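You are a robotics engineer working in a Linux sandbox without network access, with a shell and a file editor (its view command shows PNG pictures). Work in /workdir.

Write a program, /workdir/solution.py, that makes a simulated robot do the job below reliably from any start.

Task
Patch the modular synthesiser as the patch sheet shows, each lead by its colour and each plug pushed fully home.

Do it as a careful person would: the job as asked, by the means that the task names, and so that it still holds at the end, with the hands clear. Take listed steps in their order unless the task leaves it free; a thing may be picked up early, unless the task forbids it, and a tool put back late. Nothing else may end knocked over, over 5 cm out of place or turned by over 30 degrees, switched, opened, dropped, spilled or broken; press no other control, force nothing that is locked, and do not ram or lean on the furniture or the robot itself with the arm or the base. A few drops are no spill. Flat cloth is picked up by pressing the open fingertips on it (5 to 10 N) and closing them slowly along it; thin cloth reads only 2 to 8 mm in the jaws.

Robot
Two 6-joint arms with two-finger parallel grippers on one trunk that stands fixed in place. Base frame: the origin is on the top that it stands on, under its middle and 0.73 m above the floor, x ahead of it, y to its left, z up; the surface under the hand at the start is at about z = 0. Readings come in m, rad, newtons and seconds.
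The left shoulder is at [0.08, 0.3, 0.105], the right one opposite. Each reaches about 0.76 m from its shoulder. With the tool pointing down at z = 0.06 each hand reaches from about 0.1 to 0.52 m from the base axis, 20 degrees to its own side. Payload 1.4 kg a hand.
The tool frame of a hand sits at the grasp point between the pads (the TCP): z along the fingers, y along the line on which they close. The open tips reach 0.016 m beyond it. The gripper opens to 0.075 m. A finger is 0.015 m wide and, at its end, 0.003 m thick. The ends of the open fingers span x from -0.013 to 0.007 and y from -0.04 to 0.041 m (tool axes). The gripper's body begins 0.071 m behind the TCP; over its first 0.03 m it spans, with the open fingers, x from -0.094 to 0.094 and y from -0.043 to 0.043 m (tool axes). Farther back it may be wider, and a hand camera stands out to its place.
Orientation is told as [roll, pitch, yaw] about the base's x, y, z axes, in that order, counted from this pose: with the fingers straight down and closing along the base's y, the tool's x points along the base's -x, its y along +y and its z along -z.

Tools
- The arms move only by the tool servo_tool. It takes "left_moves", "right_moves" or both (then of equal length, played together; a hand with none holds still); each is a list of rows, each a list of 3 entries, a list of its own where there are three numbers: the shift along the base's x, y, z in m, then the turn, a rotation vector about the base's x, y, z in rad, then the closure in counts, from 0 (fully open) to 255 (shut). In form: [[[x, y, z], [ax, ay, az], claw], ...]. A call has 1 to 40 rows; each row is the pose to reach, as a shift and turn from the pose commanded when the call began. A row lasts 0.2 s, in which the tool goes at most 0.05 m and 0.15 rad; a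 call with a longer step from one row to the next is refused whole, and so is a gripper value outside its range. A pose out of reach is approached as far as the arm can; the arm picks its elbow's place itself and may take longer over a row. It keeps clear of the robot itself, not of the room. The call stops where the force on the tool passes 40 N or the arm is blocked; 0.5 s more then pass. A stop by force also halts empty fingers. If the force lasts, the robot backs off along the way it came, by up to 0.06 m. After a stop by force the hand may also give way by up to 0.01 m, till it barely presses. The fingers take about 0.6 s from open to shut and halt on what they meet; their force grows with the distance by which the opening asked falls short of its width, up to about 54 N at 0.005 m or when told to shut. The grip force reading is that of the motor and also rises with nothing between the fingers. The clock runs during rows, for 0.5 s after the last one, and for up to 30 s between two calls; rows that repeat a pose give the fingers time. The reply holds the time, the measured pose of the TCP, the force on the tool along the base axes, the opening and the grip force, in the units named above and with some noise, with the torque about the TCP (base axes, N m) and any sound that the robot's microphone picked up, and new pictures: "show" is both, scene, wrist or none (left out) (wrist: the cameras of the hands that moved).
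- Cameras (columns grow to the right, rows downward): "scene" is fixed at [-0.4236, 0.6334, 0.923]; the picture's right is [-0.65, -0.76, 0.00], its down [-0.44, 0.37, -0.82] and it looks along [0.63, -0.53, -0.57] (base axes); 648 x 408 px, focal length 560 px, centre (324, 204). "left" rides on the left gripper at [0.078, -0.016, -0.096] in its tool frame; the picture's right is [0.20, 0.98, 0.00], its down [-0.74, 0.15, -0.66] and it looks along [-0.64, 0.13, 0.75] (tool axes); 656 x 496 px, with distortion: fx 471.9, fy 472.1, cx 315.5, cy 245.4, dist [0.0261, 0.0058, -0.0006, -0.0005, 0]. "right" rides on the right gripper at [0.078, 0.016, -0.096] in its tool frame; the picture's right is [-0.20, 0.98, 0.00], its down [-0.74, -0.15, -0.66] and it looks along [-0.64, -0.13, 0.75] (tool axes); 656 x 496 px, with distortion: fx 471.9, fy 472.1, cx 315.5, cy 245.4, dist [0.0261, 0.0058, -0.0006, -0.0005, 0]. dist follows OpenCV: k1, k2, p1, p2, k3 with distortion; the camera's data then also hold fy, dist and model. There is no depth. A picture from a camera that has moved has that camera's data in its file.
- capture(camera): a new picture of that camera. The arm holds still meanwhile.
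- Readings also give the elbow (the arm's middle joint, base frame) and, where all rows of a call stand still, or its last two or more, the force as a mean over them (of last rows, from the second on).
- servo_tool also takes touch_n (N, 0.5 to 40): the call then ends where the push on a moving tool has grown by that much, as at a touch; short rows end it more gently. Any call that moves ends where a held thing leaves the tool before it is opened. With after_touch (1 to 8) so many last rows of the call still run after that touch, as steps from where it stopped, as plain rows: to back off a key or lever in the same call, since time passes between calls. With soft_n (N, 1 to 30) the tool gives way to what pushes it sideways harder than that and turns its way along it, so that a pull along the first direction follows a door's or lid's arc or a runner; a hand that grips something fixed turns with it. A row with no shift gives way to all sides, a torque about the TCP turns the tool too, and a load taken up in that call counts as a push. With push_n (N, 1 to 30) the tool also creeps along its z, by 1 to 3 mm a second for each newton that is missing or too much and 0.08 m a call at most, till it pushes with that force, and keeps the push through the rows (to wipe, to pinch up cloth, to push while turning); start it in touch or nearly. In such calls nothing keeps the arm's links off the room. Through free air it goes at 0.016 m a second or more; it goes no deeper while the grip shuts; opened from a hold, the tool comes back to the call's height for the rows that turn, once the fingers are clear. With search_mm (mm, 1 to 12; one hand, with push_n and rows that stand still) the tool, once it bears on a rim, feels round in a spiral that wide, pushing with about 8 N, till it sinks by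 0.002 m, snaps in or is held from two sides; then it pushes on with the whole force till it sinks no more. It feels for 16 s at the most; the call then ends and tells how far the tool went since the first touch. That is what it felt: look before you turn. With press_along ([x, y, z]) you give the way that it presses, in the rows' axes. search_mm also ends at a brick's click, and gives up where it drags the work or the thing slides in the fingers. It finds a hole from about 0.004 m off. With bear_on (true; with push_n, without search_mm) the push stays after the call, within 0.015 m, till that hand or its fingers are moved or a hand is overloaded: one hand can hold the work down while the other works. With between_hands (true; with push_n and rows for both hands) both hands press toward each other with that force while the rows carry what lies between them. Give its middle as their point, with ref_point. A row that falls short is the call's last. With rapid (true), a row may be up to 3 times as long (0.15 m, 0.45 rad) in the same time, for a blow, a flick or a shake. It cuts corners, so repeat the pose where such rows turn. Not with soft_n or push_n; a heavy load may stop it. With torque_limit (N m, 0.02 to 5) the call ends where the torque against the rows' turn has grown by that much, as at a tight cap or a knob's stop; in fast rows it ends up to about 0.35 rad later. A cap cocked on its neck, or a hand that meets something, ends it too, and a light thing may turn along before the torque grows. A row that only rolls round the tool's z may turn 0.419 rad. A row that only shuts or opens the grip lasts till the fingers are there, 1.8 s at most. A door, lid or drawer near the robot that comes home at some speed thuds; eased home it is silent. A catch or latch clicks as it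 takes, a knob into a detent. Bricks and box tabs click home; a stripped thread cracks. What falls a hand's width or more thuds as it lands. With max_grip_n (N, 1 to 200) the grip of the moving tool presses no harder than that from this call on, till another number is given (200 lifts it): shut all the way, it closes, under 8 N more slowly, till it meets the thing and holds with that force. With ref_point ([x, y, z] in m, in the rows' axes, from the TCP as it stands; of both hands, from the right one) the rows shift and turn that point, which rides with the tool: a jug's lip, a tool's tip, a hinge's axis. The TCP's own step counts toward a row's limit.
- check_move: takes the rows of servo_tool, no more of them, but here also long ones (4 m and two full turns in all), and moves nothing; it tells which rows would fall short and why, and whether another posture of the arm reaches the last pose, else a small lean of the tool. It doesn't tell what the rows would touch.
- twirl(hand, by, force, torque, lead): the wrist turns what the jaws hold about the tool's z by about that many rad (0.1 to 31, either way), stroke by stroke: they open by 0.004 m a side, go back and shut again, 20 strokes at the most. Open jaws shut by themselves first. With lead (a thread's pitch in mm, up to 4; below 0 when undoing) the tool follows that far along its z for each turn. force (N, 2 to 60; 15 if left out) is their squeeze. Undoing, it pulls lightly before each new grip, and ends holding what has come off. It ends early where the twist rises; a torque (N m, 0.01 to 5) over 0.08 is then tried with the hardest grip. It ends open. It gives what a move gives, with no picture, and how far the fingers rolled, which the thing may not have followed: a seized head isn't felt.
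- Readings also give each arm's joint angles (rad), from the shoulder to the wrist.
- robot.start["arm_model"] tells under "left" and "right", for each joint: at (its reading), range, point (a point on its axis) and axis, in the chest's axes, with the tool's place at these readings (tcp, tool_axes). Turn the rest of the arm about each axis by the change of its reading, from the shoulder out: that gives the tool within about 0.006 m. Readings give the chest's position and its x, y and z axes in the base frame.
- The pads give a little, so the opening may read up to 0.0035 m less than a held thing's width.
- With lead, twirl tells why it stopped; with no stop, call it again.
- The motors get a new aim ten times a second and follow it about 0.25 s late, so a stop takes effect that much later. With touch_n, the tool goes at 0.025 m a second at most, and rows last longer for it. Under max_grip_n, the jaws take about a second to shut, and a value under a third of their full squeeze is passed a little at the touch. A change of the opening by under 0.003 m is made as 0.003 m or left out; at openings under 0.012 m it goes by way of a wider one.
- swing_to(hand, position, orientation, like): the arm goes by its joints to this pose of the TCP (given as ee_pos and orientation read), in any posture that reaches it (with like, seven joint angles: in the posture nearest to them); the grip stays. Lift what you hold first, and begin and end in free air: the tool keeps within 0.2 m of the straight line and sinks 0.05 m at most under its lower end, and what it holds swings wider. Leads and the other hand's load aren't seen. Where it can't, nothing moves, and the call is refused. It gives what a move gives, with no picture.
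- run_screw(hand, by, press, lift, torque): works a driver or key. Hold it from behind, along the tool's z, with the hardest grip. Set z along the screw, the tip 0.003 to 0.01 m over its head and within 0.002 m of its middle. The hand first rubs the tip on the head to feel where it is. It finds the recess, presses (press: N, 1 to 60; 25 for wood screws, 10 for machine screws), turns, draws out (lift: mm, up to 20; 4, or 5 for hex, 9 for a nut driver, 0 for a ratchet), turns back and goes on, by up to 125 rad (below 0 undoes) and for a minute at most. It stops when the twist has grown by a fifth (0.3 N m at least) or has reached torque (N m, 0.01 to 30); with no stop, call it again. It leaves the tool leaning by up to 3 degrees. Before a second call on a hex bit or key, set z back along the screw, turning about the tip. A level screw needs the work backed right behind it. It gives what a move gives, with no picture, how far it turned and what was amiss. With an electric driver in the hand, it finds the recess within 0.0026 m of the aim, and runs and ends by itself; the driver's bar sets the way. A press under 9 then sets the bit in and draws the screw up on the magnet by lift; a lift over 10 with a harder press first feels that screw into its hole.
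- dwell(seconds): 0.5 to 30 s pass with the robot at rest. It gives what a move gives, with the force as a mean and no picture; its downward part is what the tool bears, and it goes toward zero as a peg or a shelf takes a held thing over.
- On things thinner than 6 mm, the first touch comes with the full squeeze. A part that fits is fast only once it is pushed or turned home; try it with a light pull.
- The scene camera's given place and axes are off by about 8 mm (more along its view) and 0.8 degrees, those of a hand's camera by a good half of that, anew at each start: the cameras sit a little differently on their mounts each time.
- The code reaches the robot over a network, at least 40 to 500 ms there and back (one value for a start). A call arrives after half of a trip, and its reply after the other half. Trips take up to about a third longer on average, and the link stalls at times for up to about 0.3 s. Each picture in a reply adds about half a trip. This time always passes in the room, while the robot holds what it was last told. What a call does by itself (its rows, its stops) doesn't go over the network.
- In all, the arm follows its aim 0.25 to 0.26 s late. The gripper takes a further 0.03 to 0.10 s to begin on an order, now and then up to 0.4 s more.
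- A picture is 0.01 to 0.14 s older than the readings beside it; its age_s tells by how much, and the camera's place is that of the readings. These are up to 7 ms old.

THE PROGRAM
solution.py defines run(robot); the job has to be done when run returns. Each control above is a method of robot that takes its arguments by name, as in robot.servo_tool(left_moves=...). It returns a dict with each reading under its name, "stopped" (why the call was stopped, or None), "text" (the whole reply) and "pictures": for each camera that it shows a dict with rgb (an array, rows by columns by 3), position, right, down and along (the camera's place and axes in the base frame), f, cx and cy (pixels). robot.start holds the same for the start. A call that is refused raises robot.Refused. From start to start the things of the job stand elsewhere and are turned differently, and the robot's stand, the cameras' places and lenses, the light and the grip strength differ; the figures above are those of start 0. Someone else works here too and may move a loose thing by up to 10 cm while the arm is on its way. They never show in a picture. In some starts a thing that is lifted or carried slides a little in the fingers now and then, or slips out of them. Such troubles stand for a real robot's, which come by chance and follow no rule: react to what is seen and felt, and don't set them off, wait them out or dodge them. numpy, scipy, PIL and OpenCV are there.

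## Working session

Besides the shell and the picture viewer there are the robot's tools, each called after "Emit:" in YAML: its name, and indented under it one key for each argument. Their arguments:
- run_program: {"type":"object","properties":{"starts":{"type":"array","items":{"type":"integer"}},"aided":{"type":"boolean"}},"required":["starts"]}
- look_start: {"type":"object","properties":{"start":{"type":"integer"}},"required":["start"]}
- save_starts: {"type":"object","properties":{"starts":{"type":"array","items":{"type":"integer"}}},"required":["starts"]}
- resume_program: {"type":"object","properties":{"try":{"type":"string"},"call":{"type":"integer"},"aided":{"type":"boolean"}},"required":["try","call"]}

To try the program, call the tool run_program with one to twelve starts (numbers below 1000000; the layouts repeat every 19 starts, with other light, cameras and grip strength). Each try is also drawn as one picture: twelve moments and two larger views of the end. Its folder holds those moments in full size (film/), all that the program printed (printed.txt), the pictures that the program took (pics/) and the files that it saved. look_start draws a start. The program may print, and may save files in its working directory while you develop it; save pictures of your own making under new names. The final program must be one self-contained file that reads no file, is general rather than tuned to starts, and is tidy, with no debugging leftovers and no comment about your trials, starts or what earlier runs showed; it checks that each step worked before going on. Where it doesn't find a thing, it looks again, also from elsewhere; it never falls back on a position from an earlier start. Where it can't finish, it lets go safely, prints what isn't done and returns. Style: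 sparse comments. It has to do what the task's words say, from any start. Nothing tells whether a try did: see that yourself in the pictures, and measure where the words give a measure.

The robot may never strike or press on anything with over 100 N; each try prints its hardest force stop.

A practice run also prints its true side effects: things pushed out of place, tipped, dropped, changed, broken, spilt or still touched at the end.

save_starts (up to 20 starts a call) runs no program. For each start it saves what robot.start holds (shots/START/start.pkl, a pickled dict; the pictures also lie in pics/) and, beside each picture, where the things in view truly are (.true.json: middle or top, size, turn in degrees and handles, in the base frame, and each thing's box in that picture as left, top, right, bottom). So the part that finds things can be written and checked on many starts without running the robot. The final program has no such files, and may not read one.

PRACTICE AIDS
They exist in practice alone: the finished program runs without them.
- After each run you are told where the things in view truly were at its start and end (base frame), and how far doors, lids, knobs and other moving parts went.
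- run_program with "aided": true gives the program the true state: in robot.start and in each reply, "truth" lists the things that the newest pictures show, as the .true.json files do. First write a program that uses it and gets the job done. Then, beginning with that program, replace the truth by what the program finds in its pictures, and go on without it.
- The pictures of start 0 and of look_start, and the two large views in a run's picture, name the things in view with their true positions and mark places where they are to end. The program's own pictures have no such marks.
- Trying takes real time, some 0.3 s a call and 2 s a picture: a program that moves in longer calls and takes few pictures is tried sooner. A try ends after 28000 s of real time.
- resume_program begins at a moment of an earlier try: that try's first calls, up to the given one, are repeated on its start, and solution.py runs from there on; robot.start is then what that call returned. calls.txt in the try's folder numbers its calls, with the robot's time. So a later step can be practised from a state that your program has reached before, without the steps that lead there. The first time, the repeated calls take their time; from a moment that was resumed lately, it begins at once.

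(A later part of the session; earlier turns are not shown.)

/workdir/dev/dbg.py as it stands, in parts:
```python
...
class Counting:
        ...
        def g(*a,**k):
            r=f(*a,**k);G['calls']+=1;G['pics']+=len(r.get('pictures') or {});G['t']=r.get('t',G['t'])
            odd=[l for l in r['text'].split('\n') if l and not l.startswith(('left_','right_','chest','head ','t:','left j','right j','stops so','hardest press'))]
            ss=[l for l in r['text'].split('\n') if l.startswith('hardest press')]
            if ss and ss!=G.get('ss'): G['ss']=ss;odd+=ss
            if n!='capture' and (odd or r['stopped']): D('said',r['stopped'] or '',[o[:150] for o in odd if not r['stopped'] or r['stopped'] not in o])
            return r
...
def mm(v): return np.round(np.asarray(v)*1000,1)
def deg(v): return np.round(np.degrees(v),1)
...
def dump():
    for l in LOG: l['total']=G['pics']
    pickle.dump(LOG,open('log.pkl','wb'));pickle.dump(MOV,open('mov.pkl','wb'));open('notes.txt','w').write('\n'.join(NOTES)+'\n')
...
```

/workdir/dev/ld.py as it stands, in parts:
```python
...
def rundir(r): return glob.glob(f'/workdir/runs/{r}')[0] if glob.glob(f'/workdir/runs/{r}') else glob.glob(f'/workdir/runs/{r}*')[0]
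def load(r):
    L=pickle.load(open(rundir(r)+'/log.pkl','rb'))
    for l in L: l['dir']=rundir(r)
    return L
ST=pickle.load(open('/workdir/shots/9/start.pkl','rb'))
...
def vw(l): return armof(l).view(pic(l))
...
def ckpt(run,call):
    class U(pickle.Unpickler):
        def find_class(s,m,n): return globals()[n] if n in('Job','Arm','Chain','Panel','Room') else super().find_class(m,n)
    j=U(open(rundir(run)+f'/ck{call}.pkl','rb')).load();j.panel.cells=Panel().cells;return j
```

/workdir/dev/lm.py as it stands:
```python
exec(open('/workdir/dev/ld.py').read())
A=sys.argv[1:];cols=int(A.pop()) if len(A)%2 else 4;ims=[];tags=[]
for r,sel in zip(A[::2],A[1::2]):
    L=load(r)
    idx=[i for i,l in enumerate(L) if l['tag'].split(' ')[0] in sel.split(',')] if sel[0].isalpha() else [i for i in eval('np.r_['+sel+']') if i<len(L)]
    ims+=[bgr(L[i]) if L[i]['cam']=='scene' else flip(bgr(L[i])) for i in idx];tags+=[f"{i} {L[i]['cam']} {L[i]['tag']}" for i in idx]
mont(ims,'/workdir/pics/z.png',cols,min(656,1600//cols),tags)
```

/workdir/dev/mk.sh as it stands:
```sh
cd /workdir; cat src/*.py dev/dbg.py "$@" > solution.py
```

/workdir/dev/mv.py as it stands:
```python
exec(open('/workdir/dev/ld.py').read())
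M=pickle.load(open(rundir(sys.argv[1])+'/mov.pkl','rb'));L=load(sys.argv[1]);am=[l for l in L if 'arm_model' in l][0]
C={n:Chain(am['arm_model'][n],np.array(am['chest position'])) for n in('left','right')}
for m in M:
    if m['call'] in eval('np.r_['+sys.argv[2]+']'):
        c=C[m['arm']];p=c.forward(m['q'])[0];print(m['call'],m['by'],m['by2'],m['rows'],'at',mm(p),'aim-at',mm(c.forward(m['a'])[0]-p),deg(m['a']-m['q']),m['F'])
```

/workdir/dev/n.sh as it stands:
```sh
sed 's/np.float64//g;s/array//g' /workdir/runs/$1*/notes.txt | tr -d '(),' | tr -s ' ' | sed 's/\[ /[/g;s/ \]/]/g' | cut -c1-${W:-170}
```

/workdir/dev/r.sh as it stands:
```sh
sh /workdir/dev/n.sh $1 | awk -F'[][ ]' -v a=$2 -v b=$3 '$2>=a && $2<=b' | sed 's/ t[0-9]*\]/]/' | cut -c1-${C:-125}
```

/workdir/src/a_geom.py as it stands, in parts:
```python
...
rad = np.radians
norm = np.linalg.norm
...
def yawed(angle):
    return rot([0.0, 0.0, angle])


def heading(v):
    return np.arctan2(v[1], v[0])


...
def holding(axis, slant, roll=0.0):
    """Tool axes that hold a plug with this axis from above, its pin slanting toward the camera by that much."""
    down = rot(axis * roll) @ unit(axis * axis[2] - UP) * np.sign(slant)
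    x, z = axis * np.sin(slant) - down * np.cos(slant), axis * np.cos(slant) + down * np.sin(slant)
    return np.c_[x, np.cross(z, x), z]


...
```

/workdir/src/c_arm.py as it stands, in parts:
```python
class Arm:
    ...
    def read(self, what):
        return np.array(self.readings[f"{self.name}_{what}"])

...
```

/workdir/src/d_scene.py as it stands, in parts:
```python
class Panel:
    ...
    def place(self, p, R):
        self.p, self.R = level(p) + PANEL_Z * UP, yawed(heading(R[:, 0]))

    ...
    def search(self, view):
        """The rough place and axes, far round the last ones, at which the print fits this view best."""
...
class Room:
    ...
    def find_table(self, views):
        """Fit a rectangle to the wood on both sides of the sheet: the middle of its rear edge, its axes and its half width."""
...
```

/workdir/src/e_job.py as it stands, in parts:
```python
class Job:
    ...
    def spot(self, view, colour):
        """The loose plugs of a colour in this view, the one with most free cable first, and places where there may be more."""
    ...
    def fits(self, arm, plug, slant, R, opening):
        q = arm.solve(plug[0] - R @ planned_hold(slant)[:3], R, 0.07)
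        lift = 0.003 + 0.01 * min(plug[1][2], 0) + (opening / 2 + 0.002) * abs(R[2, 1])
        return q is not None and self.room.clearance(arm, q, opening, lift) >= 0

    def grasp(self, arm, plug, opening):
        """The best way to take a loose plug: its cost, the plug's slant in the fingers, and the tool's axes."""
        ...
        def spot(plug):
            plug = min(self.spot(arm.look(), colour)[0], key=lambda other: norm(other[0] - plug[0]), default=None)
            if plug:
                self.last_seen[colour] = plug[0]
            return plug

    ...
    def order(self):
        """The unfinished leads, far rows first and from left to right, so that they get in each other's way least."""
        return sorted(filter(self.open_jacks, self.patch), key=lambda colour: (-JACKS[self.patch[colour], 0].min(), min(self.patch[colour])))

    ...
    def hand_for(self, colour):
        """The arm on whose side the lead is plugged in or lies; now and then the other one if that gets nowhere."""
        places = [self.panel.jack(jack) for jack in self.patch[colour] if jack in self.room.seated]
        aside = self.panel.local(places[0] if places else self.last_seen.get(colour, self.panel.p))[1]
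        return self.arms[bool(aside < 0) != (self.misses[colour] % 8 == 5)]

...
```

```bash
cd /workdir && cat src/b_vision.py
```

```text
def disc(size):
    return cv2.getStructuringElement(cv2.MORPH_ELLIPSE, (size, size))


class View:
    """A picture, with the camera's place p and axes R in the base frame."""

    def __init__(self, picture, p, R, gains, fingers=()):
        self.p, self.R = p, R
        self.rgb = picture["rgb"].astype(np.float32) * np.float32(gains)
        self.f = picture["f"]
        self.K = np.array([[self.f, 0, picture["cx"]], [0, picture.get("fy", self.f), picture["cy"]], [0, 0, 1.0]])
        self.dist = np.array(picture.get("dist", np.zeros(5)), float)
        self.smooth = cv2.GaussianBlur(self.rgb, (0, 0), 0.7)
        self.grey = self.smooth.mean(2)
        self.hsv = cv2.cvtColor(self.smooth / 255, cv2.COLOR_RGB2HSV)
        self.hand = cv2.dilate(self.silhouettes(fingers), disc(5))

    def silhouettes(self, solids):
        mask = np.zeros(self.grey.shape, np.uint8)
        for points in solids:
            uv = self.pixels(points[self.depth(points) > 0.015])
            if len(uv) > 2:
                cv2.fillConvexPoly(mask, cv2.convexHull(uv.round().astype(np.int32)), 1)
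        return mask

    def rays(self, uv):
        flat = cv2.undistortPoints(np.asarray(uv, float).reshape(-1, 1, 2), self.K, self.dist).reshape(-1, 2)
        return np.c_[flat, np.ones(len(flat))] @ self.R.T

    def on_plane(self, uv, point, normal=UP):
        rays = self.rays(uv)
        return self.p + rays * ((point - self.p) @ normal / np.minimum(rays @ normal, -1e-3))[:, None]

    def depth(self, points):
        return (points - self.p) @ self.R[:, 2]

    def lens(self, local):
        z = np.maximum(local[..., 2], 1e-3)
        x, y = local[..., 0] / z, local[..., 1] / z
        k1, k2, p1, p2, k3 = self.dist
        r = np.minimum(x * x + y * y, 4)
        gain = 1 + r * (k1 + r * (k2 + r * k3))
        u = x * gain + 2 * p1 * x * y + p2 * (r + 2 * x * x)
        v = y * gain + p1 * (r + 2 * y * y) + 2 * p2 * x * y
        return np.stack([u * self.K[0, 0] + self.K[0, 2], v * self.K[1, 1] + self.K[1, 2]], -1)

    def pixels(self, points):
        return self.lens((points - self.p) @ self.R)

    def inside(self, uv, border=0):
        rows, columns = self.grey.shape
        return ((uv >= border) & (uv <= np.array([columns, rows]) - 1 - border)).all(-1)

    def sees(self, points, border=5):
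        uv = self.pixels(points)
        return (self.depth(points) > 0.03) & self.inside(uv, border) & (sample(self.hand, uv) < 0.5)

    def mask(self, colour, dimmest=0.1):
        low, high, saturation = COLOURS[colour]
        hue = (self.hsv[..., 0] - low) % 360
        return ((hue < high - low) & (self.hsv[..., 1] > saturation) & (self.hsv[..., 2] > dimmest)).astype(np.uint8)

    def dark(self):
        return ((self.grey < 85) & (self.smooth.max(2) - self.smooth.min(2) < 22)).astype(np.uint8)


def sample(image, uv):
    flat = np.clip(uv, -9, 9999).astype(np.float32).reshape(-1, *np.atleast_2d(uv).shape[-2:])
    values = cv2.remap(image.astype(np.float32, copy=False), flat[..., 0], flat[..., 1], cv2.INTER_LINEAR)
    return values.reshape(np.shape(uv)[:-1] + image.shape[2:])


def find_fingertip(dark, near):
    """The end of the dark finger that comes into the picture from below."""
    u, v = np.round(near).astype(int)
    window = cv2.morphologyEx(dark[v - 50:v + 70, u - 70:u + 70], cv2.MORPH_OPEN, np.ones((3, 3), np.uint8))
    labels = cv2.connectedComponents(window)[1]
    bottom = labels[-1][labels[-1] > 0]
    if not len(bottom):
        return None
    finger = labels == np.bincount(bottom).argmax()
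    widths = finger.sum(1)
    top = np.argmax(widths > 0)
    if not 0 < top < 100 or not 7 < widths[top + 4] < 20 or not 15 < widths[top + 15] < 36:
        return None
    columns = np.nonzero(finger[top + 1:top + 5])[1]
    return np.array([u - 70 + columns.mean(), v - 50 + top + 0.5 - min(widths[top] / 7, 1)])


def find_rings(view):
    """Grey rings round a dark hole on a light ground: column, row and width in pixels."""
    ground = cv2.morphologyEx(cv2.GaussianBlur(view.grey, (0, 0), 1.2), cv2.MORPH_CLOSE, np.ones((71, 71), np.uint8))
    shade = view.grey / np.maximum(ground, 1)
    turns = np.linspace(0, 2 * np.pi, 32, endpoint=False)
    radii = np.linspace(0, 1.4, 29)
    rings = []
    for threshold in (0.8, 0.72, 0.62):
        for outline in cv2.findContours((shade < threshold).astype(np.uint8), cv2.RETR_LIST, cv2.CHAIN_APPROX_NONE)[0]:
            if not 16 < len(outline) < 260:
                continue
            centre, (a, b), slant = cv2.fitEllipse(outline)
            if min(a, b) < max(3.5, 0.18 * max(a, b)) or abs(cv2.contourArea(outline) / (np.pi * a * b / 4) - 1) > 0.12:
                continue
            if any(norm(np.subtract(centre, ring[:2])) < ring[2] / 2 for ring in rings):
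                continue
            spokes = np.c_[(a / 2 + 0.4) * np.cos(turns), (b / 2 + 0.4) * np.sin(turns)] @ yawed(rad(slant))[:2, :2].T
            profile = sample(shade, centre + spokes[:, None] * radii[:, None])
            core, band, outer = profile[:, :4].mean(), np.median(profile[:, 14:17]), np.median(profile[:, 25:])
            if core > band - 0.08 or band > outer - 0.15 or profile[:, 15].std() > 0.08 or profile[:, 25].std() > 0.09:
                continue
            edge = radii[16] + 0.05 * (np.clip((outer - profile[:, 16:26]) / (outer - band), 0, 1).sum(1) - 0.5)
            centre, size, _ = cv2.fitEllipse((centre + spokes * edge[:, None]).astype(np.float32))
            rings.append((*centre, max(size)))
    return np.array(rings).reshape(-1, 3)


def refine_pose(view, points, uv, R, t):
    turn, shift = cv2.solvePnPRefineLM(np.ascontiguousarray(points), np.ascontiguousarray(uv), view.K, view.dist,
                                       rotvec(R).reshape(3, 1), t.reshape(3, 1).copy())
    return rot(turn.ravel()), shift.ravel()


def grid_matches(view, uv, origin, axes, scale=1.0, slack=1.2):
    """Ways to lay the jacks' pattern over marks that lie near a plane, fullest first: (jacks, marks, place, axes)."""
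    if len(uv) < 4:
        return []
    spots = (view.on_plane(uv, origin, axes[:, 2]) - origin) @ axes @ [1, 1j, 0]
    pattern = JACKS * scale
    grid = pattern @ [1, 1j, 0]
    guesses = {}
    for a in spots:
        for turn in np.r_[(spots - a) / (1j * COLUMN), (spots - a) / ROW] / scale:
            if 0.7 < abs(turn) < 1.4 and abs(np.angle(turn)) < 0.75:
                for node in grid:
                    gaps = abs((a + (grid - node) * turn)[:, None] - spots)
                    hit = np.nonzero(gaps.min(1) < 0.011)[0]
                    if len(hit) >= 4:
                        guesses[tuple(hit), tuple(gaps.argmin(1)[hit])] = a - node * turn, np.angle(turn)
    found = {}
    for (hit, seen), (centre, yaw) in sorted(guesses.items(), key=lambda guess: -len(guess[0][0]))[:60]:
        R, t = view.R.T @ axes @ yawed(yaw), view.R.T @ (origin + axes @ [centre.real, centre.imag, 0] - view.p)
        for tolerance in (6, 2 * slack, slack):
            R, t = refine_pose(view, pattern[list(hit)], uv[list(seen)], R, t)
            gaps = norm(view.lens(pattern @ R.T + t)[:, None] - uv, axis=2)
            hit = np.nonzero(gaps.min(1) < tolerance)[0]
            seen = gaps.argmin(1)[hit]
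            if len(hit) < 4:
                break
        if len(hit) >= 4 and (view.R @ R)[:, 2] @ axes[:, 2] > 0.97:
            found[tuple(hit), tuple(seen)] = hit, seen, view.p + view.R @ t, view.R @ R
    return sorted(found.values(), key=lambda match: -len(match[0]))


def panel_rings(view):
    rings = find_rings(view)
    if not len(rings):
        return rings[:, :2]
    depths = view.depth(view.on_plane(rings[:, :2], PANEL_Z * UP))
    return rings[abs(rings[:, 2] * depths / view.f / 0.012 - 1) < 0.35, :2]


def read_sheet(view, origin, axes):
    """The drawing's place and axes and, if all of it is in view, the jacks of each colour."""
    size = 0.017 * view.f / view.depth(origin)
    marks, colours = list(find_rings(view)[:, :2]), {}
    for colour in COLOURS:
        dots = cv2.morphologyEx(view.mask(colour), cv2.MORPH_OPEN, disc(int(0.4 * size) | 1))
        for middle in cv2.connectedComponentsWithStats(dots)[3][1:]:
            colours[len(marks)] = colour
            marks.append(middle)
    matches = grid_matches(view, np.array(marks), origin, axes, SHEET_SCALE, slack=2.5)
    if not matches or (len(matches) > 1 and len(matches[1][0]) == len(matches[0][0])):
        return None
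    jacks, seen, p, R = matches[0]
    patch = {}
    for jack, mark in zip(jacks, seen):
        if mark in colours:
            patch.setdefault(colours[mark], []).append(int(jack))
    nodes = SHEET_SCALE * JACKS @ R.T + p
    dotted = sum(sample(view.mask(colour), view.pixels(nodes)) > 0.5 for colour in COLOURS).sum()
    whole = view.sees(nodes).all() and dotted == 2 * len(patch) and all(len(pair) == 2 for pair in patch.values())
    return p, R, patch if whole else {}


def stands_home(view, colour, jack):
    """Whether a plug of that colour stands on the jack at that place with no gap under its body."""
    sight = view.p - jack
    foot = [BODY_R * direction(heading(sight) + turn) + 0.0035 * UP for turn in (-0.4, 0, 0.4)]
    flanks = [0.0035 * direction(heading(sight) + turn) + z * UP for turn in (-np.pi / 2, np.pi / 2) for z in (0.006, 0.02)]
    uv = view.pixels(jack + np.array(foot + flanks))
    return angle_between(sight, UP) > rad(28) and sample(view.mask(colour, 0.06), uv).min() > 0.5


def local_mean(image, where, sigma):
    weight = where.astype(np.float32)
    total = cv2.GaussianBlur(image * weight[..., None], (0, 0), sigma)
    return total / (cv2.GaussianBlur(weight, (0, 0), sigma)[..., None] + 1e-6)


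class Outline:
    """How far each pixel is covered by one colour, to fit plugs to."""

    def __init__(self, view, colour, dimmest=0.1):
        self.view, self.saturation = view, COLOURS[colour][2]
        self.mask = cv2.morphologyEx(view.mask(colour, dimmest), cv2.MORPH_OPEN, np.ones((2, 2), np.uint8), anchor=(0, 0))
        self.mask = cv2.morphologyEx(view.mask(colour, dimmest) & cv2.dilate(self.mask, disc(5)), cv2.MORPH_CLOSE, disc(5))
        core, outside = cv2.erode(self.mask, disc(3)), cv2.dilate(self.mask, disc(7)) == 0
        behind = local_mean(view.rgb, outside, 2.0)
        span = local_mean(view.rgb, core, 2.0) - behind
        self.cover = np.clip(((view.smooth - behind) * span).sum(2) / ((span * span).sum(2) + 1), 0, 1)
        self.cover[outside] = 0
        self.cover[cv2.erode(core, disc(3)) > 0] = 1
        self.known = cv2.dilate(view.hand & (self.mask == 0), disc(5)) == 0

    def distance(self, uv, centre, axis):
        """How far outside a plug's silhouette these pixels lie."""
        across = unit(np.cross(axis, self.view.p - centre))
        turns = np.linspace(0, 2 * np.pi, 24, endpoint=False)
        circle = np.outer(np.cos(turns), across) + np.outer(np.sin(turns), np.cross(axis, across))
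        nearest = np.inf
        for part in PLUG:
            rim = self.view.pixels(centre + part[:, :1, None] * axis + part[:, 1:, None] * circle).reshape(-1, 2)
            hull = rim[cv2.convexHull(rim.astype(np.float32), returnPoints=False).ravel()]
            normals = (np.roll(hull, -1, axis=0) - hull)[:, ::-1] * [1, -1]
            normals /= norm(normals, axis=1, keepdims=True) + 1e-12
            nearest = np.minimum(nearest, (uv @ normals.T - (hull * normals).sum(1)).max(1))
        return nearest

    def band(self, centre, axis, reach, step):
        """The pixels near a plug's outline, their distance from it, and which of them can be seen."""
        ends = self.view.pixels(np.array([centre + 0.013 * axis, centre - 0.026 * axis]))
        extra = 1.3 * BODY_R * self.view.f / self.view.depth(centre) + reach
        low, high = np.clip([ends.min(0) - extra, ends.max(0) + extra], -100, 800).astype(int)
        uv = np.mgrid[low[0]:high[0] + 1:step, low[1]:high[1] + 1:step].reshape(2, -1).T
        uv = uv[((uv - ends[1]) @ (ends[0] - ends[1]) > 0) | (norm(uv - ends.mean(0), axis=1) < extra)]
        distance = self.distance(uv, centre, axis)
        uv, distance = uv[abs(distance) < reach], distance[abs(distance) < reach]
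        seen = self.view.inside(uv)
        seen[seen] = self.known[uv[seen, 1], uv[seen, 0]]
        return uv, distance, seen

    def fit(self, pose_of, x, prior, blurs=(0.2, 0.12, 0.06, 0.03, 0.0)):
        """The parameters x whose plug, as pose_of gives it, fits the colour's edges best."""
        x = np.array(x, float)
        for blur in blurs:
            centre, axis = pose_of(x)
            if not 0.06 < self.view.depth(centre) < 0.8:
                break
            soft = max(blur * 2 * BODY_R * self.view.f / self.view.depth(centre), 0.7)
            step = max(1, int(soft))
            uv, _, seen = self.band(centre, axis, 3 * soft + 1, step)
            uv = uv[seen]
            if len(uv) < 20:
                break
            cover = self.cover[uv[:, 1], uv[:, 0]]

            def residuals(y):
                model = 0.5 - 0.5 * np.tanh(self.distance(uv, *pose_of(y)) / (2 * soft))
                return np.r_[(model - cover) * step * 1.2 / np.sqrt(soft), prior(y)]

            for _ in range(3):
                r = residuals(x)
                J = np.array([(residuals(x + 1e-6 * e) - r) / 1e-6 for e in np.eye(len(x))]).T
                change = np.linalg.lstsq(J, -r, rcond=None)[0]
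                x = next((x + k * change for k in (0.8, 0.3) if norm(residuals(x + k * change)) < norm(r)), x)
        return x

    def judge(self, centre, axis):
        """The share of a plug's outline that is in view, and the share of that which doesn't fit."""
        if not 0.06 < self.view.depth(centre) < 0.8:
            return 0.0, 1.0
        slack = max(0.0004 * self.view.f / self.view.depth(centre), 0.8)
        uv, distance, seen = self.band(centre, axis, 3.5 * slack, 1)
        clear = seen & (abs(distance) > slack)
        if clear.sum() < 20:
            return 0.0, 1.0
        wrong = (self.cover[uv[clear, 1], uv[clear, 0]] > 0.5) != (distance[clear] < 0)
        middle, tail = self.view.pixels(np.array([centre, centre - 0.02 * axis]))
        crossed = (distance[clear] > 0) & ((uv[clear] - middle) @ (tail - middle) > 0)
        return seen.mean(), np.mean(wrong * np.where(crossed, 0.3, 1))

    def plugs(self, ignored):
        """The plugs in view, as (centre, axis toward the pin), and the places of what may be more of them."""
        view = self.view
        rows, columns = np.nonzero(self.mask)
        if not len(rows):
            return [], []
        uv = np.c_[columns, rows]
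        thickness = cv2.distanceTransform(self.mask, cv2.DIST_L2, 5)[rows, columns]
        depths = np.minimum(view.depth(view.on_plane(uv, BODY_R * UP)), 0.5)
        core = np.zeros_like(self.mask)
        core[rows, columns] = thickness * depths / view.f > 0.0043
        count, labels = cv2.connectedComponents(core & (ignored == 0))
        blobs = [(labels[rows, columns] == label, True) for label in range(1, count)]
        plugs, hints = [], []
        while blobs:
            blob, whole = blobs.pop()
            widest = thickness[blob].max()
            part = blob & (thickness > 0.75 * widest)
            if part.sum() < 10 or view.hsv[rows[part], columns[part], 1].mean() < self.saturation + 0.04:
                continue
            ray = view.rays(uv[part].mean(0))[0]
            middle = view.p + ray * min(BODY_R * view.f / widest, depths[part].mean())
            if middle[2] > 0.12 or view.depth(middle) > 0.48:
                continue
            azimuth = heading(np.linalg.eigh(np.cov(view.on_plane(uv[part], middle)[:, :2].T))[1][:, 1])
            plug = self.best_plug(middle if whole else view.p + ray * depths[part].mean(), azimuth, lying=not whole)
            if plug is None and whole:
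                # It may be two plugs that lie against each other: try the blob's ends one by one.
                hints.append(view.p + ray * min(1.5 * view.depth(middle), depths[part].mean()))
                ends = [uv[blob].mean(0)]
                for _ in range(3):
                    ends.append(uv[blob][norm(uv[blob][:, None] - ends, axis=2).min(1).argmax()])
                    blobs.append((blob & (norm(uv - ends[-1], axis=1) * depths < 0.021 * view.f), False))
            elif plug and all(norm(plug[0] - other[0]) > 0.011 for other in plugs):
                plugs.append(plug)
        return plugs, hints

    def misfit(self, uv, centre, axis):
        model = 0.5 - 0.5 * np.tanh(self.distance(uv, centre, axis) / 1.4)
        return ((model - self.cover[uv[:, 1], uv[:, 0]]) ** 2).sum()

    def best_plug(self, middle, azimuth, lying):
        def pose_of(x):
            return x[:3], direction(x[3], x[4])

        sight = unit(middle - self.view.p)
        across = unit(direction(azimuth) - sight * (direction(azimuth) @ sight))
        spread = [0.02, 0.02, 0.0005, 1, 0.01] if lying else [0.02, 0.02, 0.01, 1, 0.4]
        fits = []
        for turn in rad([25, -25, 155, -155]):
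            axis = direction(azimuth + turn) if lying else across * np.cos(turn) + sight * np.sin(turn)
            guess = np.r_[middle, heading(axis), np.arcsin(axis[2])]
            plug = pose_of(self.fit(pose_of, guess, lambda x: (x - guess) / spread))
            seen, wrong = self.judge(*plug)
            least = 0.62 if self.view.sees(plug[0] + 0.016 * plug[1]) else 0.75
            if seen > least and wrong < (0.115 if lying else 0.065) and -0.02 < plug[0][2] < 0.12:
                fits.append(plug)
        if not fits:
            return None
        uv, _, seen = self.band(*fits[0], 6, 1)
        self.dbg=[(round(self.misfit(uv[seen], *plug)),round(np.degrees(np.arcsin(plug[1][2])))) for plug in fits] #DBG
        return min(fits, key=lambda plug: self.misfit(uv[seen], *plug))


def in_hand(x):
    """A held plug's centre and axis in the tool's frame, from its place, its slant and its skew."""
    slant, skew = x[..., 3], x[..., 4]
    return x[..., :3], np.stack([np.sin(slant) * np.cos(skew), np.sin(skew), np.cos(slant) * np.cos(skew)], -1)


def plug_edges():
    """Points on a plug's edges: along, across and toward the camera, the normal along and across, and a weight."""
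    half = [(s, 1.75, 0, 0, 1, 1.0) for s in np.linspace(18, 24, 5)] + [(s, 1.75, 0, 0, 1, -0.7) for s in (27.5, 29, 30.5)]
    half += [(26.7, 0.3, 0, 1, 0, 2.5), (25.9, 1.15, 0, 0.5, 0.87, 1.5)]
    half += [(s, 5.8, 0, 0, 1, 0.6) for s in np.linspace(-13, 12, 12)] + [(s, 6.35 + 0.155 * s, 0, 0, 1, 0.5) for s in (-17.5, -19.5, -21.5)]
    half += [(s, r, np.sqrt(5.8 ** 2 - r ** 2), np.sign(s), 0, weight) for s, weight in ((-14.6, 0.8), (12.8, 1.0)) for r in np.linspace(2.4, 5.2, 5)]
    return np.vstack([np.array(half) * [0.001, 0.001 * side, 0.001, 1, side, 1] for side in (1, -1)])


EDGES = plug_edges()


def edge_strengths(view, image, centre, axis):
    """For many poses of a plug, how much the image's channels step across each point of its edges."""
    along, aside, toward, forward, sideways, _ = EDGES.T[..., None]
    centre, axis = centre[:, None], axis[:, None]
    across = np.cross(axis, view.p - centre)
    across /= norm(across, axis=2, keepdims=True)
    face_seen = ((view.p - centre) * axis).sum(2, keepdims=True) > along
    points = centre + along * axis + aside * across + toward * np.where(face_seen & (along > 0), -1, 1) * np.cross(across, axis)
    step = 0.0004 * (forward * axis + sideways * across)
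    return sample(image, view.pixels(points - step)) - sample(image, view.pixels(points + step))


def fit_hold(view, image, p, R, slant):
    """The score and the hold (see in_hand) of the plug of about that slant whose edges fit the image best."""
    front = (EDGES[:, 0] > 0) & (EDGES[:, 2] > 0)
    guess = np.r_[-0.004, 0, 0.016, slant, 0]
    spread = np.diag([0.0035, 0.0005, 0.006, 0.08, 0.018])
    spread[:3, :3] = spread[:3, :3] @ rot([0, -slant, 0])
    random = np.random.default_rng(0)
    trials = 1.3 * random.normal(size=(2500, 5))
    for width in 0.5 * 0.72 ** np.arange(11):
        centre, axis = in_hand(guess + trials @ spread)
        steps = edge_strengths(view, image, p + centre @ R.T, axis @ R.T)
        scores = (1 - 1.5 / (1.5 + norm(steps[..., :3], axis=2))) @ EDGES[:, 5] + 0.5 * steps[:, front, 3].sum(1)
        order = np.argsort(0.1 * (trials ** 2).sum(1) - scores)
        best = trials[order[:25]]
        trials = np.vstack([best, np.repeat(best, 24, axis=0) + width * random.normal(size=(600, 5)) * random.random((600, 5))
                            + 0.7 * (random.choice(best, 600) - random.choice(best, 600)) * (width < 0.3)])
    return scores[order[0]], guess + best[0] @ spread
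```

```bash
cd /workdir && sh dev/mk.sh; python3 dev/s.py 032_start27 032_start40; grep -n "CHECKPOINT" runs/032_start27/notes.txt | head -20
```

```text
== 032_start27 2 seated; 6 fails TypeError: object of type 'itertools.takewhile' has no len()
56 red p26 f H76/2 l g10.6 (1,18,74° t76) W (-4,22,31° t30) I0az30..... @1.1 v-4 P15 snap OK
96 red p38 f H68/1 l l l l g10.6 (3,14,67° t59) W (-5,20,33° t32) I5az29..... @0.1 v-4 P15 snap OK
141 yellow p53 f H68/3 H76/4 l g0.0 R2 FAIL
159 yellow p58 f f H60/3 l l g0.0 R2 FAIL
179 yellow p64 f12 H84/7 H60/7 l g0.0 R2 FAIL
219 yellow p80 R0 FAIL
224 yellow p81 f13 R0 FAIL
255 yellow p94 f R2 FAIL
261 green p96 f H76/1 l l g10.6 Traceback
== 032_start40 2 seated; 1 fails TypeError: object of type 'itertools.takewhile' has no len()
47 red p22 f H60/0 l g10.5 (1,17,56° t61) W (-4,22,29° t27) I0az30... @0.6 v-5 P15 snap OK
81 red p32 f f H60/0 H60/1 l l l g10.9 (2,17,60° t60) W (-6,24,33° t30) I5az20.... @0.4 v-5 P27 snap OK
127 yellow p47 f H84/5 l g0.0 R2 FAIL
141 yellow p51 f H84/6 l g10.5 TRAVEL Traceback
25:[25 c56 t102] CHECKPOINT 56 red
54:[37 c96 t176] CHECKPOINT 96 red
87:[52 c141 t247] CHECKPOINT 141 yellow
102:[57 c159 t289] CHECKPOINT 159 yellow
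120:[63 c179 t337] CHECKPOINT 179 yellow
147:[78 c219 t444] CHECKPOINT 219 yellow
150:[80 c224 t457] CHECKPOINT 224 yellow
166:[93 c255 t532] CHECKPOINT 255 yellow
170:[95 c261 t555] CHECKPOINT 261 green
```

```bash
cd /workdir && C=170 sh dev/r.sh 032_start27 52 66; python3 dev/mv.py 032_start27 147:157; cat shots/8/pics/*scene.true.json | python3 -c "
import json,sys
for t in json.load(sys.stdin):
    if 'plug' in t['name'] or 'synth' in t['name'] or 'sheet' in t['name']: print(t['name'],t.get('centre'),t.get('yaw'))"
```

```text
[52 c136] off [0.4 0.3 -3.9] DOWN tilt 0.3 shift [0.1 0.9 -2.6] [-0.2 -0.6 4.5] [-0. 0.1 -0.1 -0.1 0. -0.1]
[52 c137] press 15 [2. -1.2 11.3]
[52 c138] said ['heard: snap']
[52 c138] press 22 [-1.1 0.6 18.6]
[52 c141] true [0.382 0.053 0.063] 89 0 [0.038 0.088]
[52 c141] true [0.395 0.156 0.063] 129 0 [0.038 0.088]
[52 c141] OK real 362.3 cpu 31.9
[52 c141] CHECKPOINT 141 yellow
[53 c144] find yellow [658.6 -273.4 5.8] True [[700.5 -262.4 5.8] 102.2 0.0 [660.9 -270.4 5.8] 104.0 0.0] []
[54 c147] hover x cost 3.49 68 [0.35 0.34 -0.87] [341.8 -279.1 -46.2] [2.2 -1.8 0.] 103.1 0.0
[54 c147] true [0.665 -0.283 0.006] -170 90 [0.0 0.012]
[54 c147] true [0.707 -0.276 0.006] -170 90 [0.0 0.012]
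[55 c149] hover x cost 3.807 76 [0.21 0.5 -0.84] [341.8 -277.1 -46.2] [0.1 2. 0.] 104.2 0.0
[55 c149] true [0.665 -0.283 0.006] -170 90 [0.0 0.012]
[55 c149] true [0.707 -0.276 0.006] -170 90 [0.0 0.012]
[56 c153] low [2.9 -0.8 1.2] -0.8 0.0 [0.2 -0.6 3.5]
[56 c153] true [0.665 -0.283 0.006] -170 90 [0.0 0.012]
[56 c154] gripped p=[657.8 -274.5 9.3] z=[0.49 0.26 -0.83] F=[-2.5 0.2 1.8] open=0.0 gf=38.6
[56 c154] true [0.687 -0.279 0.006] 179 90 [0.0 0.012]
[56 c154] true [0.707 -0.276 0.006] -170 90 [0.0 0.012]
[57 c159] refind [1.4 0.7 -1.3]
[57 c159] FAIL real 403 cpu 38.55
[57 c159] CHECKPOINT 159 yellow
[58 c161] find yellow [662.3 -267.3 5.8] True [] [[689.9 -265. 6.7]]
[59 c164] find yellow [689.9 -265. 6.7] True [[680.4 -269.7 5.8] 89.4 0.0] [[701.5 -271.3 5.8]
[60 c166] hover x cost 3.19 60 [0.47 0.34 -0.81] [361.9 -273.9 -46.2] [4.8 1.6 0.] 95.6 0.0
[60 c166] true [0.687 -0.279 0.006] 179 90 [0.0 0.012]
[60 c166] true [0.707 -0.276 0.006] -170 90 [0.0 0.012]
[61 c170] low [5.7 -1. 0.5] 1.9 0.0 [-0.1 -1.3 3.2]
[61 c170] true [0.687 -0.279 0.006] 179 90 [0.0 0.012]
[61 c170] true [0.707 -0.276 0.006] -170 90 [0.0 0.012]
[62 c173] low [3.4 -1. -1.1] 2.1 0.0 [1.8 -2.3 2.6]
[62 c173] true [0.687 -0.279 0.006] 179 90 [0.0 0.012]
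[62 c173] true [0.707 -0.276 0.006] -170 90 [0.0 0.012]
[62 c174] gripped p=[682.7 -271.2 14.3] z=[0.51 0.32 -0.8] F=[-0.2 -0.6 1.9] open=0.0 gf=38.6
[62 c174] true [0.703 -0.278 0.006] 166 90 [0.0 0.012]
[62 c174] true [0.725 -0.273 0.006] 177 90 [0.0 0.012]
[63 c179] refind [0.9 -1.3 -1.4]
[63 c179] FAIL real 447.6 cpu 47.99
[63 c179] CHECKPOINT 179 yellow
[64 c182] find yellow [685.2 -263.1 5.8] True [] [[674.3 -268.2 26.]]
[65 c185] find yellow [674.3 -268.2 26.] True [] [[679.7 -263.6 24.6]]
[66 c188] find yellow [679.7 -263.6 24.6] True [] [[702.7 -264.6 5.7]]
148 travel hover 4 at [ 634.4 -284.7   53.2] aim-at [0.3 1.3 7.6] [ 0.2 -0.8  0.   0.   0.2 -0.5] [11.2 -1.7  1. ]
150 bring pick 4 at [ 656.4 -276.1   36.6] aim-at [ 0.8  1.6 -4.1] [ 0.2  0.9 -1.   0.4  0.1 -0.3] [-10.1   0.7  -0.8]
151 creep adjust 4 at [ 656.4 -275.1   28.7] aim-at [-0.9  2.  -8.2] [ 0.3  0.8 -0.1  0.1  0.4  0.2] [ 2.1 -0.3  2.2]
152 creep pick 5 at [ 656.8 -274.6   17.3] aim-at [ -1.2   1.9 -11.6] [ 0.2  1.1  0.3 -0.4  0.2  0.3] [ 0.2 -0.6  3.5]
154 grip pick 3 at [ 657.8 -274.5    9.3] aim-at [ -2.2   1.7 -11.2] [ 0.2  1.3 -0.6  0.7  0.3  0.1] [-2.5  0.2  1.8]
155 grip let_go 3 at [ 666.1 -274.3   17.2] aim-at [-10.5   1.6 -19.1] [ 0.2  1.4 -0.1  2.5  0.6 -0.2] [ 0.7 -0.5  1.8]Traceback (most recent call last):
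  File "<string>", line 4, in <module>
    if 'plug' in t['name'] or 'synth' in t['name'] or 'sheet' in t['name']: print(t['name'],t.get('centre'),t.get('yaw'))
                 ~^^^^^^^^
TypeError: string indices must be integers, not 'str'
```

```bash
cd /workdir && python3 dev/lm.py 032_start27 52,53,54,55,57,58,59,60,61 3
```

```text
(no output)
```

View /workdir/pics/z.png

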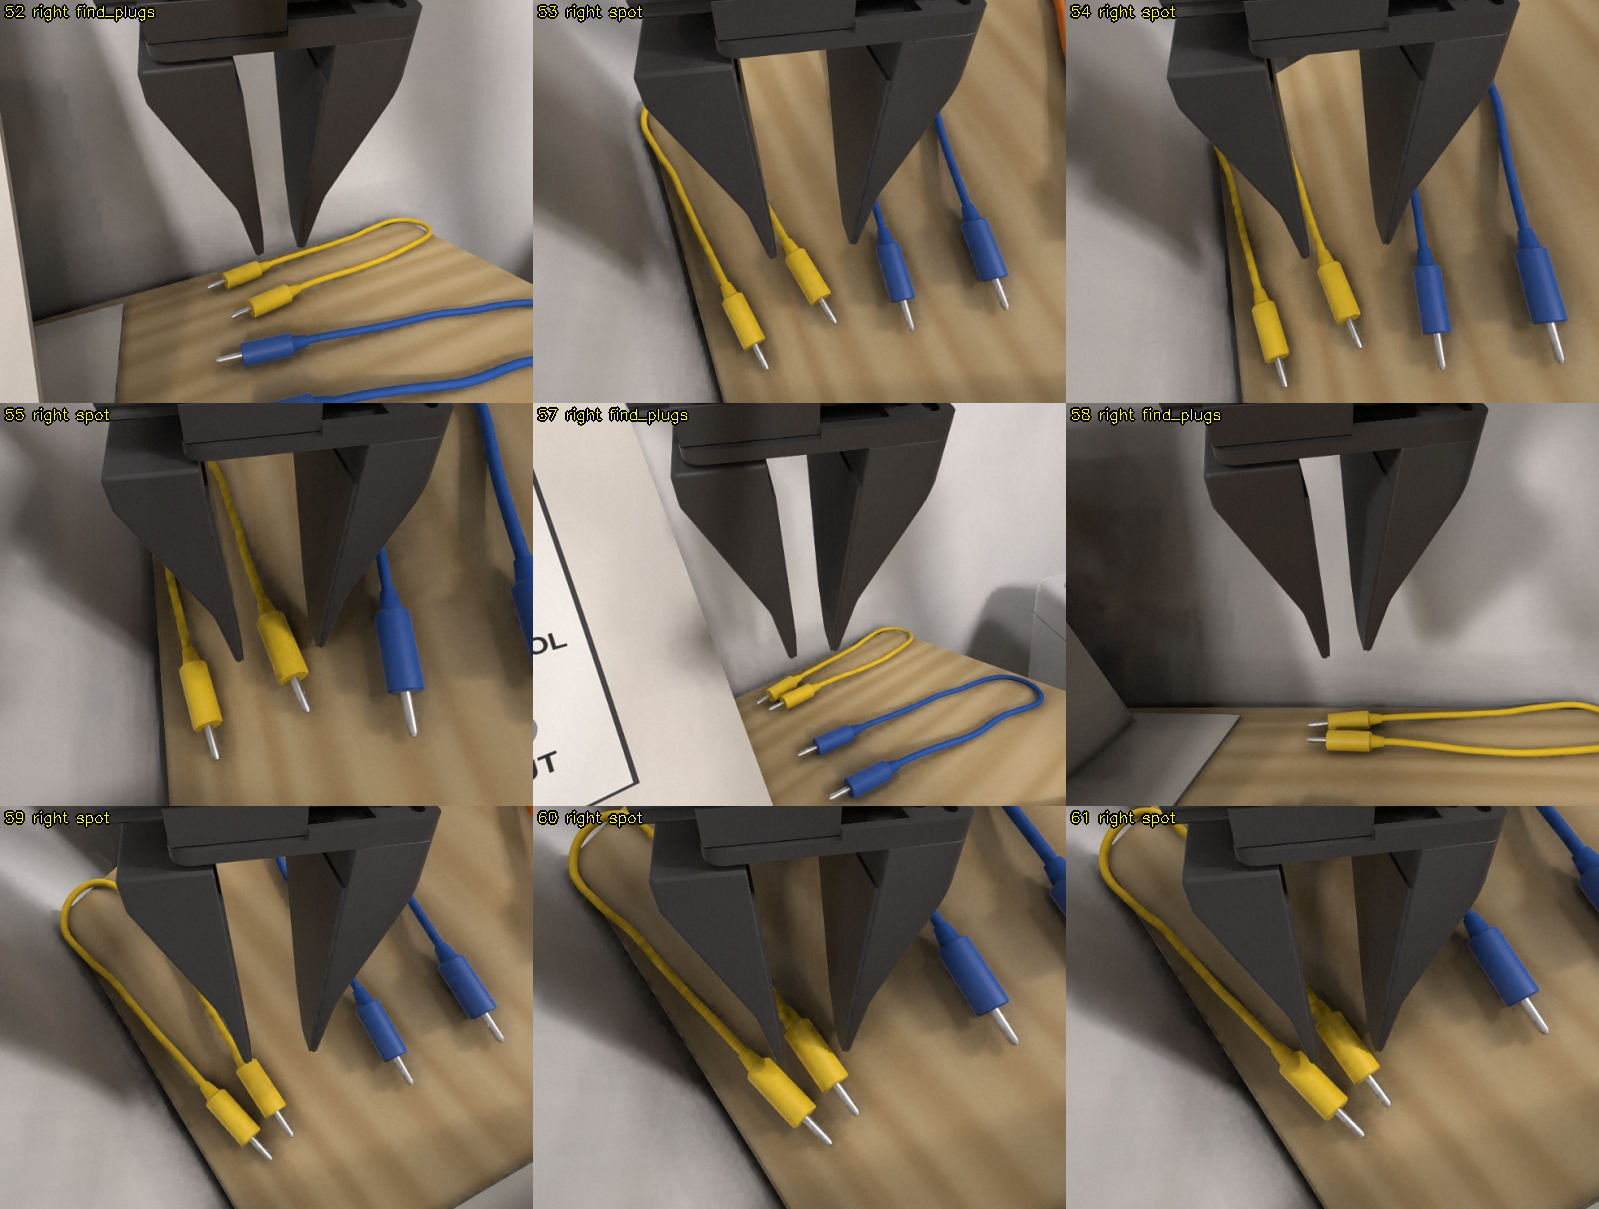

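```bash
cd /workdir && cat dev/t51.py; echo ------; cat dev/t52.py; echo -----; cat dev/x32.py; nproc
```

```text
exec(open('/workdir/dev/ld.py').read())
import json
class Rb: pass
def plugs(T):
    P={}
    for t in T:
        if 'plug' in t['name'] and all(norm(np.subtract(t['centre'],c[0]))>0.01 for c in P.get(t['name'].split()[0],[])): P.setdefault(t['name'].split()[0],[]).append((np.array(t['centre']),t['yaw']))
    return P
for r in sorted(glob.glob('/workdir/runs/028*')):
    r=r.split('/')[-1];L=load(r);c=min(int(re.findall(r'ck(\d+)',f)[0]) for f in glob.glob(rundir(r)+'/ck*'));o=ckpt(r,c)
    rb=Rb();rb.start=ST;j=Job(rb);j.panel.place(o.panel.p,o.panel.R);j.room.sheet=o.room.sheet;j.room.board=o.room.board;j.patch=o.patch;j.last_seen=o.last_seen
    j.arms[0].readings.update({k:v for k,v in o.arms[0].readings.items() if k!='pictures'})
    for a,b in zip(j.arms,o.arms): a.offsets=b.offsets
    V=[vw(l) for l in L if l['tag']=='find_leads'];j.room.find_table(V);out=[]
    for col in j.order():
        P=[]
        for v in V[::-1]:
            for pl in j.spot(v,col)[0]:
                if all(norm(pl[0]-x[0])>0.025 for x in P): P.append(pl)
        G_=[j.grasp(j.hand_for(col),pl,0.028) for pl in P]
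        out.append(col[0]+':'+' '.join(f"{pl[0][0]*1e3:.0f}="+(f"{deg(g[1]):.0f}/{g[0]:.1f}" if g else 'NO') for pl,g in zip(P,G_)))
    print(r[9:],*out)
for s in range(19):
    T=[t for f in glob.glob(f'/workdir/shots/{s}/pics/*.true.json') for t in (lambda d:d if isinstance(d,list) else d['things'])(json.load(open(f)))]
    P=plugs(T);print(s,*[f"{c[0]}{sorted(int(p[0][0]*1e3) for p in P.get(c,[]))}" for c in('yellow','purple')],end='; ')
------
exec(open('/workdir/dev/ld.py').read())
L=load(sys.argv[1]);col=sys.argv[2]
for i in eval('np.r_['+sys.argv[3]+']'):
    l=L[i];v=vw(l);p,R=l['pose'];o=Outline(v,col);P,H=o.plugs(0*v.hand)
    print(i,l['tag'],'tcp',mm(p).round(),R[:,2].round(2),'F',l[l['cam']+'_contact_force'],*[f"| {mm(c).round()} tool {mm((c-p)@R).round()} rise {deg(np.arcsin(a[2])):.0f} {np.round(o.judge(c,a),2)}" for c,a in P],'hints',*[mm(h).round() for h in H])
-----
def main(robot):
    j=restore(robot,'029_start27',45);G['colour']='purple';a=j.arms[0]
    M=pickle.load(open('/workdir/runs/029_start27/mov.pkl','rb'))
    for c in (458,460,462,464,470,448):
        m=[m for m in M if m['call']==c][0]
        j.room.travel(a,m['a'],0.06,claw_for(0.028))
        for k in range(4):
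            v=a.look();P=Outline(v,'purple').plugs(0*v.hand)[0]
            print(c,a.readings['t'],mm(a.pose()[0]),deg(a.read_joints()[1:4]),a.read('contact_force'),[mm(p).round() for p,_ in P])
            if k==2: a.note(robot.dwell(seconds=2))
2
```

```bash
cd /workdir && cat > dev/t56.py <<'E'
exec(open('/workdir/dev/ld.py').read())
import os
class Rb: pass
def cases():
    if os.path.exists('/tmp/cases.pkl'): return pickle.load(open('/tmp/cases.pkl','rb'))
    C={}
    for r in sorted(glob.glob('/workdir/runs/02[6-9]*')+glob.glob('/workdir/runs/03*')):
        r=r.split('/')[-1];s=int(re.findall(r'start(\d+)',r)[0])
        if glob.glob(rundir(r)+'/ck*') and not r.startswith('030'): C[s%19]=r
    out={}
    for s,r in sorted(C.items()):
        L=load(r);c=min(int(re.findall(r'ck(\d+)',f)[0]) for f in glob.glob(rundir(r)+'/ck*'));o=ckpt(r,c)
        rb=Rb();rb.start=ST;j=Job(rb);j.panel.place(o.panel.p,o.panel.R);j.room.sheet=o.room.sheet;j.room.board=o.panel.p,o.panel.R;j.patch=o.patch;j.last_seen=o.last_seen
        V=[vw(l) for l in L if l['tag']=='find_leads']
        if not V: continue
        j.room.find_table(V);PP={}
        for col in j.order():
            P=PP[col]=[]
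            for v in V[::-1]:
                for pl in j.spot(v,col)[0]:
                    if all(norm(pl[0]-x[0])>0.025 for x in P): P.append(pl)
        out[s]=dict(r=r,panel=(o.panel.p,o.panel.R),sheet=o.room.sheet,table=j.room.table,patch=o.patch,seen=o.last_seen,P=PP,off=[a.offsets for a in o.arms],rd={k:v for k,v in o.arms[0].readings.items() if k!='pictures'})
    pickle.dump(out,open('/tmp/cases.pkl','wb'));return out
def job(c):
    rb=Rb();rb.start=ST;j=Job(rb);j.panel.place(*c['panel']);j.room.sheet=c['sheet'];j.room.board=c['panel'];j.patch=c['patch'];j.last_seen=c['seen'];j.room.table=c['table']
    j.arms[0].readings.update(c['rd'])
    for a,o in zip(j.arms,c['off']): a.offsets=o
    return j
if __name__=='__main__':
  for s,c in cases().items():
    j=job(c);out=[];t=time.time()
    for col in ('yellow','purple'):
        P=sorted(c['P'][col],key=lambda p:p[0][0])
        if not P or P[0][0][0]<0.56: continue
        G_=[j.grasp(j.hand_for(col),pl,0.028) for pl in P]
        out.append(col[0]+': '+' '.join(f"{pl[0][0]*1e3:.0f}="+(f"s{deg(g[1]):.0f} r{g[2][2,1]:.2f} k{deg(np.arcsin(g[2][:,1]@pl[1])):.0f} c{g[0]:.1f};" if g else 'NO') for pl,g in zip(P,G_)))
    print(s,*out,round(time.time()-t,1))
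E
python3 dev/t56.py
```

```text
table 1.0 [ 91. 459. 471.]
table -1.5 [ 94. 456. 480.]
table 2.0 [109. 462. 474.]
table -1.5 [112. 456. 474.]
table -1.0 [ 88. 465. 465.]
table 1.0 [ 97. 471. 456.]
table -0.5 [127. 477. 456.]
table 0.5 [112. 465. 465.]
table -1.5 [112. 468. 459.]
table 0.5 [106. 456. 471.]
table -0.5 [ 85. 459. 471.]
table 0.5 [109. 459. 468.]
2 0.0
3 0.0
4 0.0
6 y: 633=s84 r0.50 k-21 c5.9; 636=s84 r0.34 k-22 c4.8; 674=s84 r0.50 k-10 c4.6; p: 652=s60 r-0.17 k0 c0.7; 686=s60 r-0.34 k-0 c1.4; 3.2
7 0.0
8 y: 659=s76 r0.50 k-10 c3.8; 698=s76 r0.64 k-9 c6.2; p: 634=s76 r-0.34 k0 c2.2; 675=s76 r-0.50 k10 c3.8; 2.6
9 y: 585=s60 r0.17 k12 c1.1; 624=s60 r0.34 k11 c1.9; 0.6
10 y: 671=s60 r0.50 k-21 c4.3; 710=s-60 r-0.64 k0 c16.1; p: 656=s68 r-0.34 k11 c2.2; 696=s76 r-0.50 k10 c3.8; 4.8
11 0.0
12 y: 590=s68 r0.17 k-12 c1.4; 630=s68 r0.50 k-10 c3.3; p: 597=s76 r-0.17 k12 c1.9; 637=s76 r-0.34 k11 c3.7; 2.2
15 0.0
17 y: 615=s60 r0.17 k0 c0.7; 656=s60 r0.64 k-0 c7.0; p: 593=s60 r0.00 k-0 c0.4; 627=s68 r-0.34 k22 c3.5; 2.3
```

```bash
cd /workdir && python3 - <<'E'
import re,glob,collections
S=collections.defaultdict(list)
for f in sorted(glob.glob('runs/02[6-9]*/notes.txt')+glob.glob('runs/03*/notes.txt')):
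    roll=None
    for l in open(f):
        m=re.search(r'hover x cost (\S+) (\S+) \[ *(\S+) +(\S+) +(\S+) *\]',l)
        if m: roll=abs(float(m[4]));sl=m[2]
        m=re.search(r'gripped p=\[ *(\S+) +(\S+) +(\S+) *\].*open=(\S+)',l)
        if m and roll is not None:
            S[round(roll,1),float(m[1])>560].append(round(float(m[4])*1000,1));roll=None
for k in sorted(S): print(k,len(S[k]),sum(8.3<x<12.8 for x in S[k]),S[k] if k[0]>0.25 else '')
E
```

```text
(0.0, False) 80 74 
(0.0, True) 1 1 
(0.1, False) 12 9 
(0.2, False) 68 62 
(0.2, True) 13 12 
(0.3, False) 25 18 [10.6, 0.0, 10.5, 10.5, 0.0, 11.5, 10.6, 10.3, 0.0, 9.9, 10.6, 10.6, 10.3, 9.9, 10.5, 0.0, 9.7, 0.0, 10.3, 10.3, 9.9, 0.0, 10.5, 0.0, 10.2]
(0.3, True) 8 6 [9.9, 10.2, 10.6, 0.0, 9.6, 9.9, 9.1, 0.0]
(0.4, False) 1 1 [10.2]
(0.5, False) 2 2 [10.7, 9.9]
(0.5, True) 6 0 [0.0, 0.0, 0.0, 0.0, 0.0, 0.0]
(0.6, False) 3 2 [0.0, 10.6, 10.9]
(0.6, True) 1 0 [0.0]
(0.7, False) 1 1 [10.6]
(0.8, False) 8 2 [0.0, 0.0, 0.0, 0.0, 0.0, 9.7, 0.0, 10.6]
```

```bash
cd /workdir && cat > dev/t57.py <<'E'
__name__='x';exec(open('/workdir/dev/t56.py').read())
for s,c in cases().items():
    j=job(c)
    for col in ('yellow','purple'):
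        P=sorted(c['P'][col],key=lambda p:p[0][0])
        if not P or P[0][0][0]<0.62: continue
        a=j.hand_for(col)
        for pl in P[:1]+P[-1:]:
          out=[]
          for K in (0,24,33,42,50):
            best=None
            for roll in range(0,50,3):
                for sg,k,sl in product((1,-1),{K,-K},(60,46,32,68,76,84,92,105,-60,-75,-90,-105)):
                    R=holding(yawed(rad(k))@pl[1],rad(sl),rad(roll*sg))
                    if R[2,2]<-0.5 and R[2,0]<0.75 and R[0,2]>0.2 and j.fits(a,pl,rad(sl),R,0.028): best=(roll,sl);break
                if best: break
            out.append(f'k{K}:{best}')
          print(s,col,mm(pl[0][:2]),deg(heading(pl[1])),*out)
E
python3 dev/t57.py
```

```text
6 yellow [ 633.3 -305.5] 126.1 k0:(18, 105) k24:(15, -90) k33:(18, 92) k42:(18, 76) k50:(15, 76)
6 yellow [ 673.9 -315.7] 108.9 k0:(21, -105) k24:(24, 92) k33:(21, 76) k42:(18, 76) k50:(15, 68)
6 purple [651.6 286.8] -70.8 k0:(12, 60) k24:(24, -60) k33:(27, -60) k42:(36, 76) k50:(42, 84)
6 purple [686.3 296. ] -64.1 k0:(15, 60) k24:(30, -60) k33:(33, -60) k42:(39, -60) k50:(42, -75)
8 yellow [ 658.6 -273.4] 103.6 k0:(24, -75) k24:(18, 76) k33:(12, 68) k42:(18, 60) k50:(21, -60)
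8 yellow [ 697.8 -265.5] 102.4 k0:(33, -75) k24:(27, 68) k33:(21, 60) k42:(24, -60) k50:None
8 purple [634.2 355.5] -87.7 k0:(18, 84) k24:(12, 68) k33:(3, 68) k42:(15, -75) k50:(18, -75)
8 purple [674.6 361.6] -92.1 k0:(24, -90) k24:(21, 68) k33:(18, 68) k42:(12, 60) k50:(21, -60)
10 yellow [ 671.3 -242.9] 109.2 k0:(36, -60) k24:(24, 60) k33:(18, 60) k42:(12, 60) k50:None
10 yellow [ 710.2 -239.5] 94.7 k0:(36, -60) k24:(48, -75) k33:None k42:None k50:None
10 purple [655.8 330. ] -89.9 k0:(21, -75) k24:(12, 68) k33:(9, 60) k42:(21, -60) k50:(21, -60)
10 purple [696.2 332.2] -91.6 k0:(30, -75) k24:(24, 68) k33:(18, 60) k42:(21, -60) k50:(24, -60)
```

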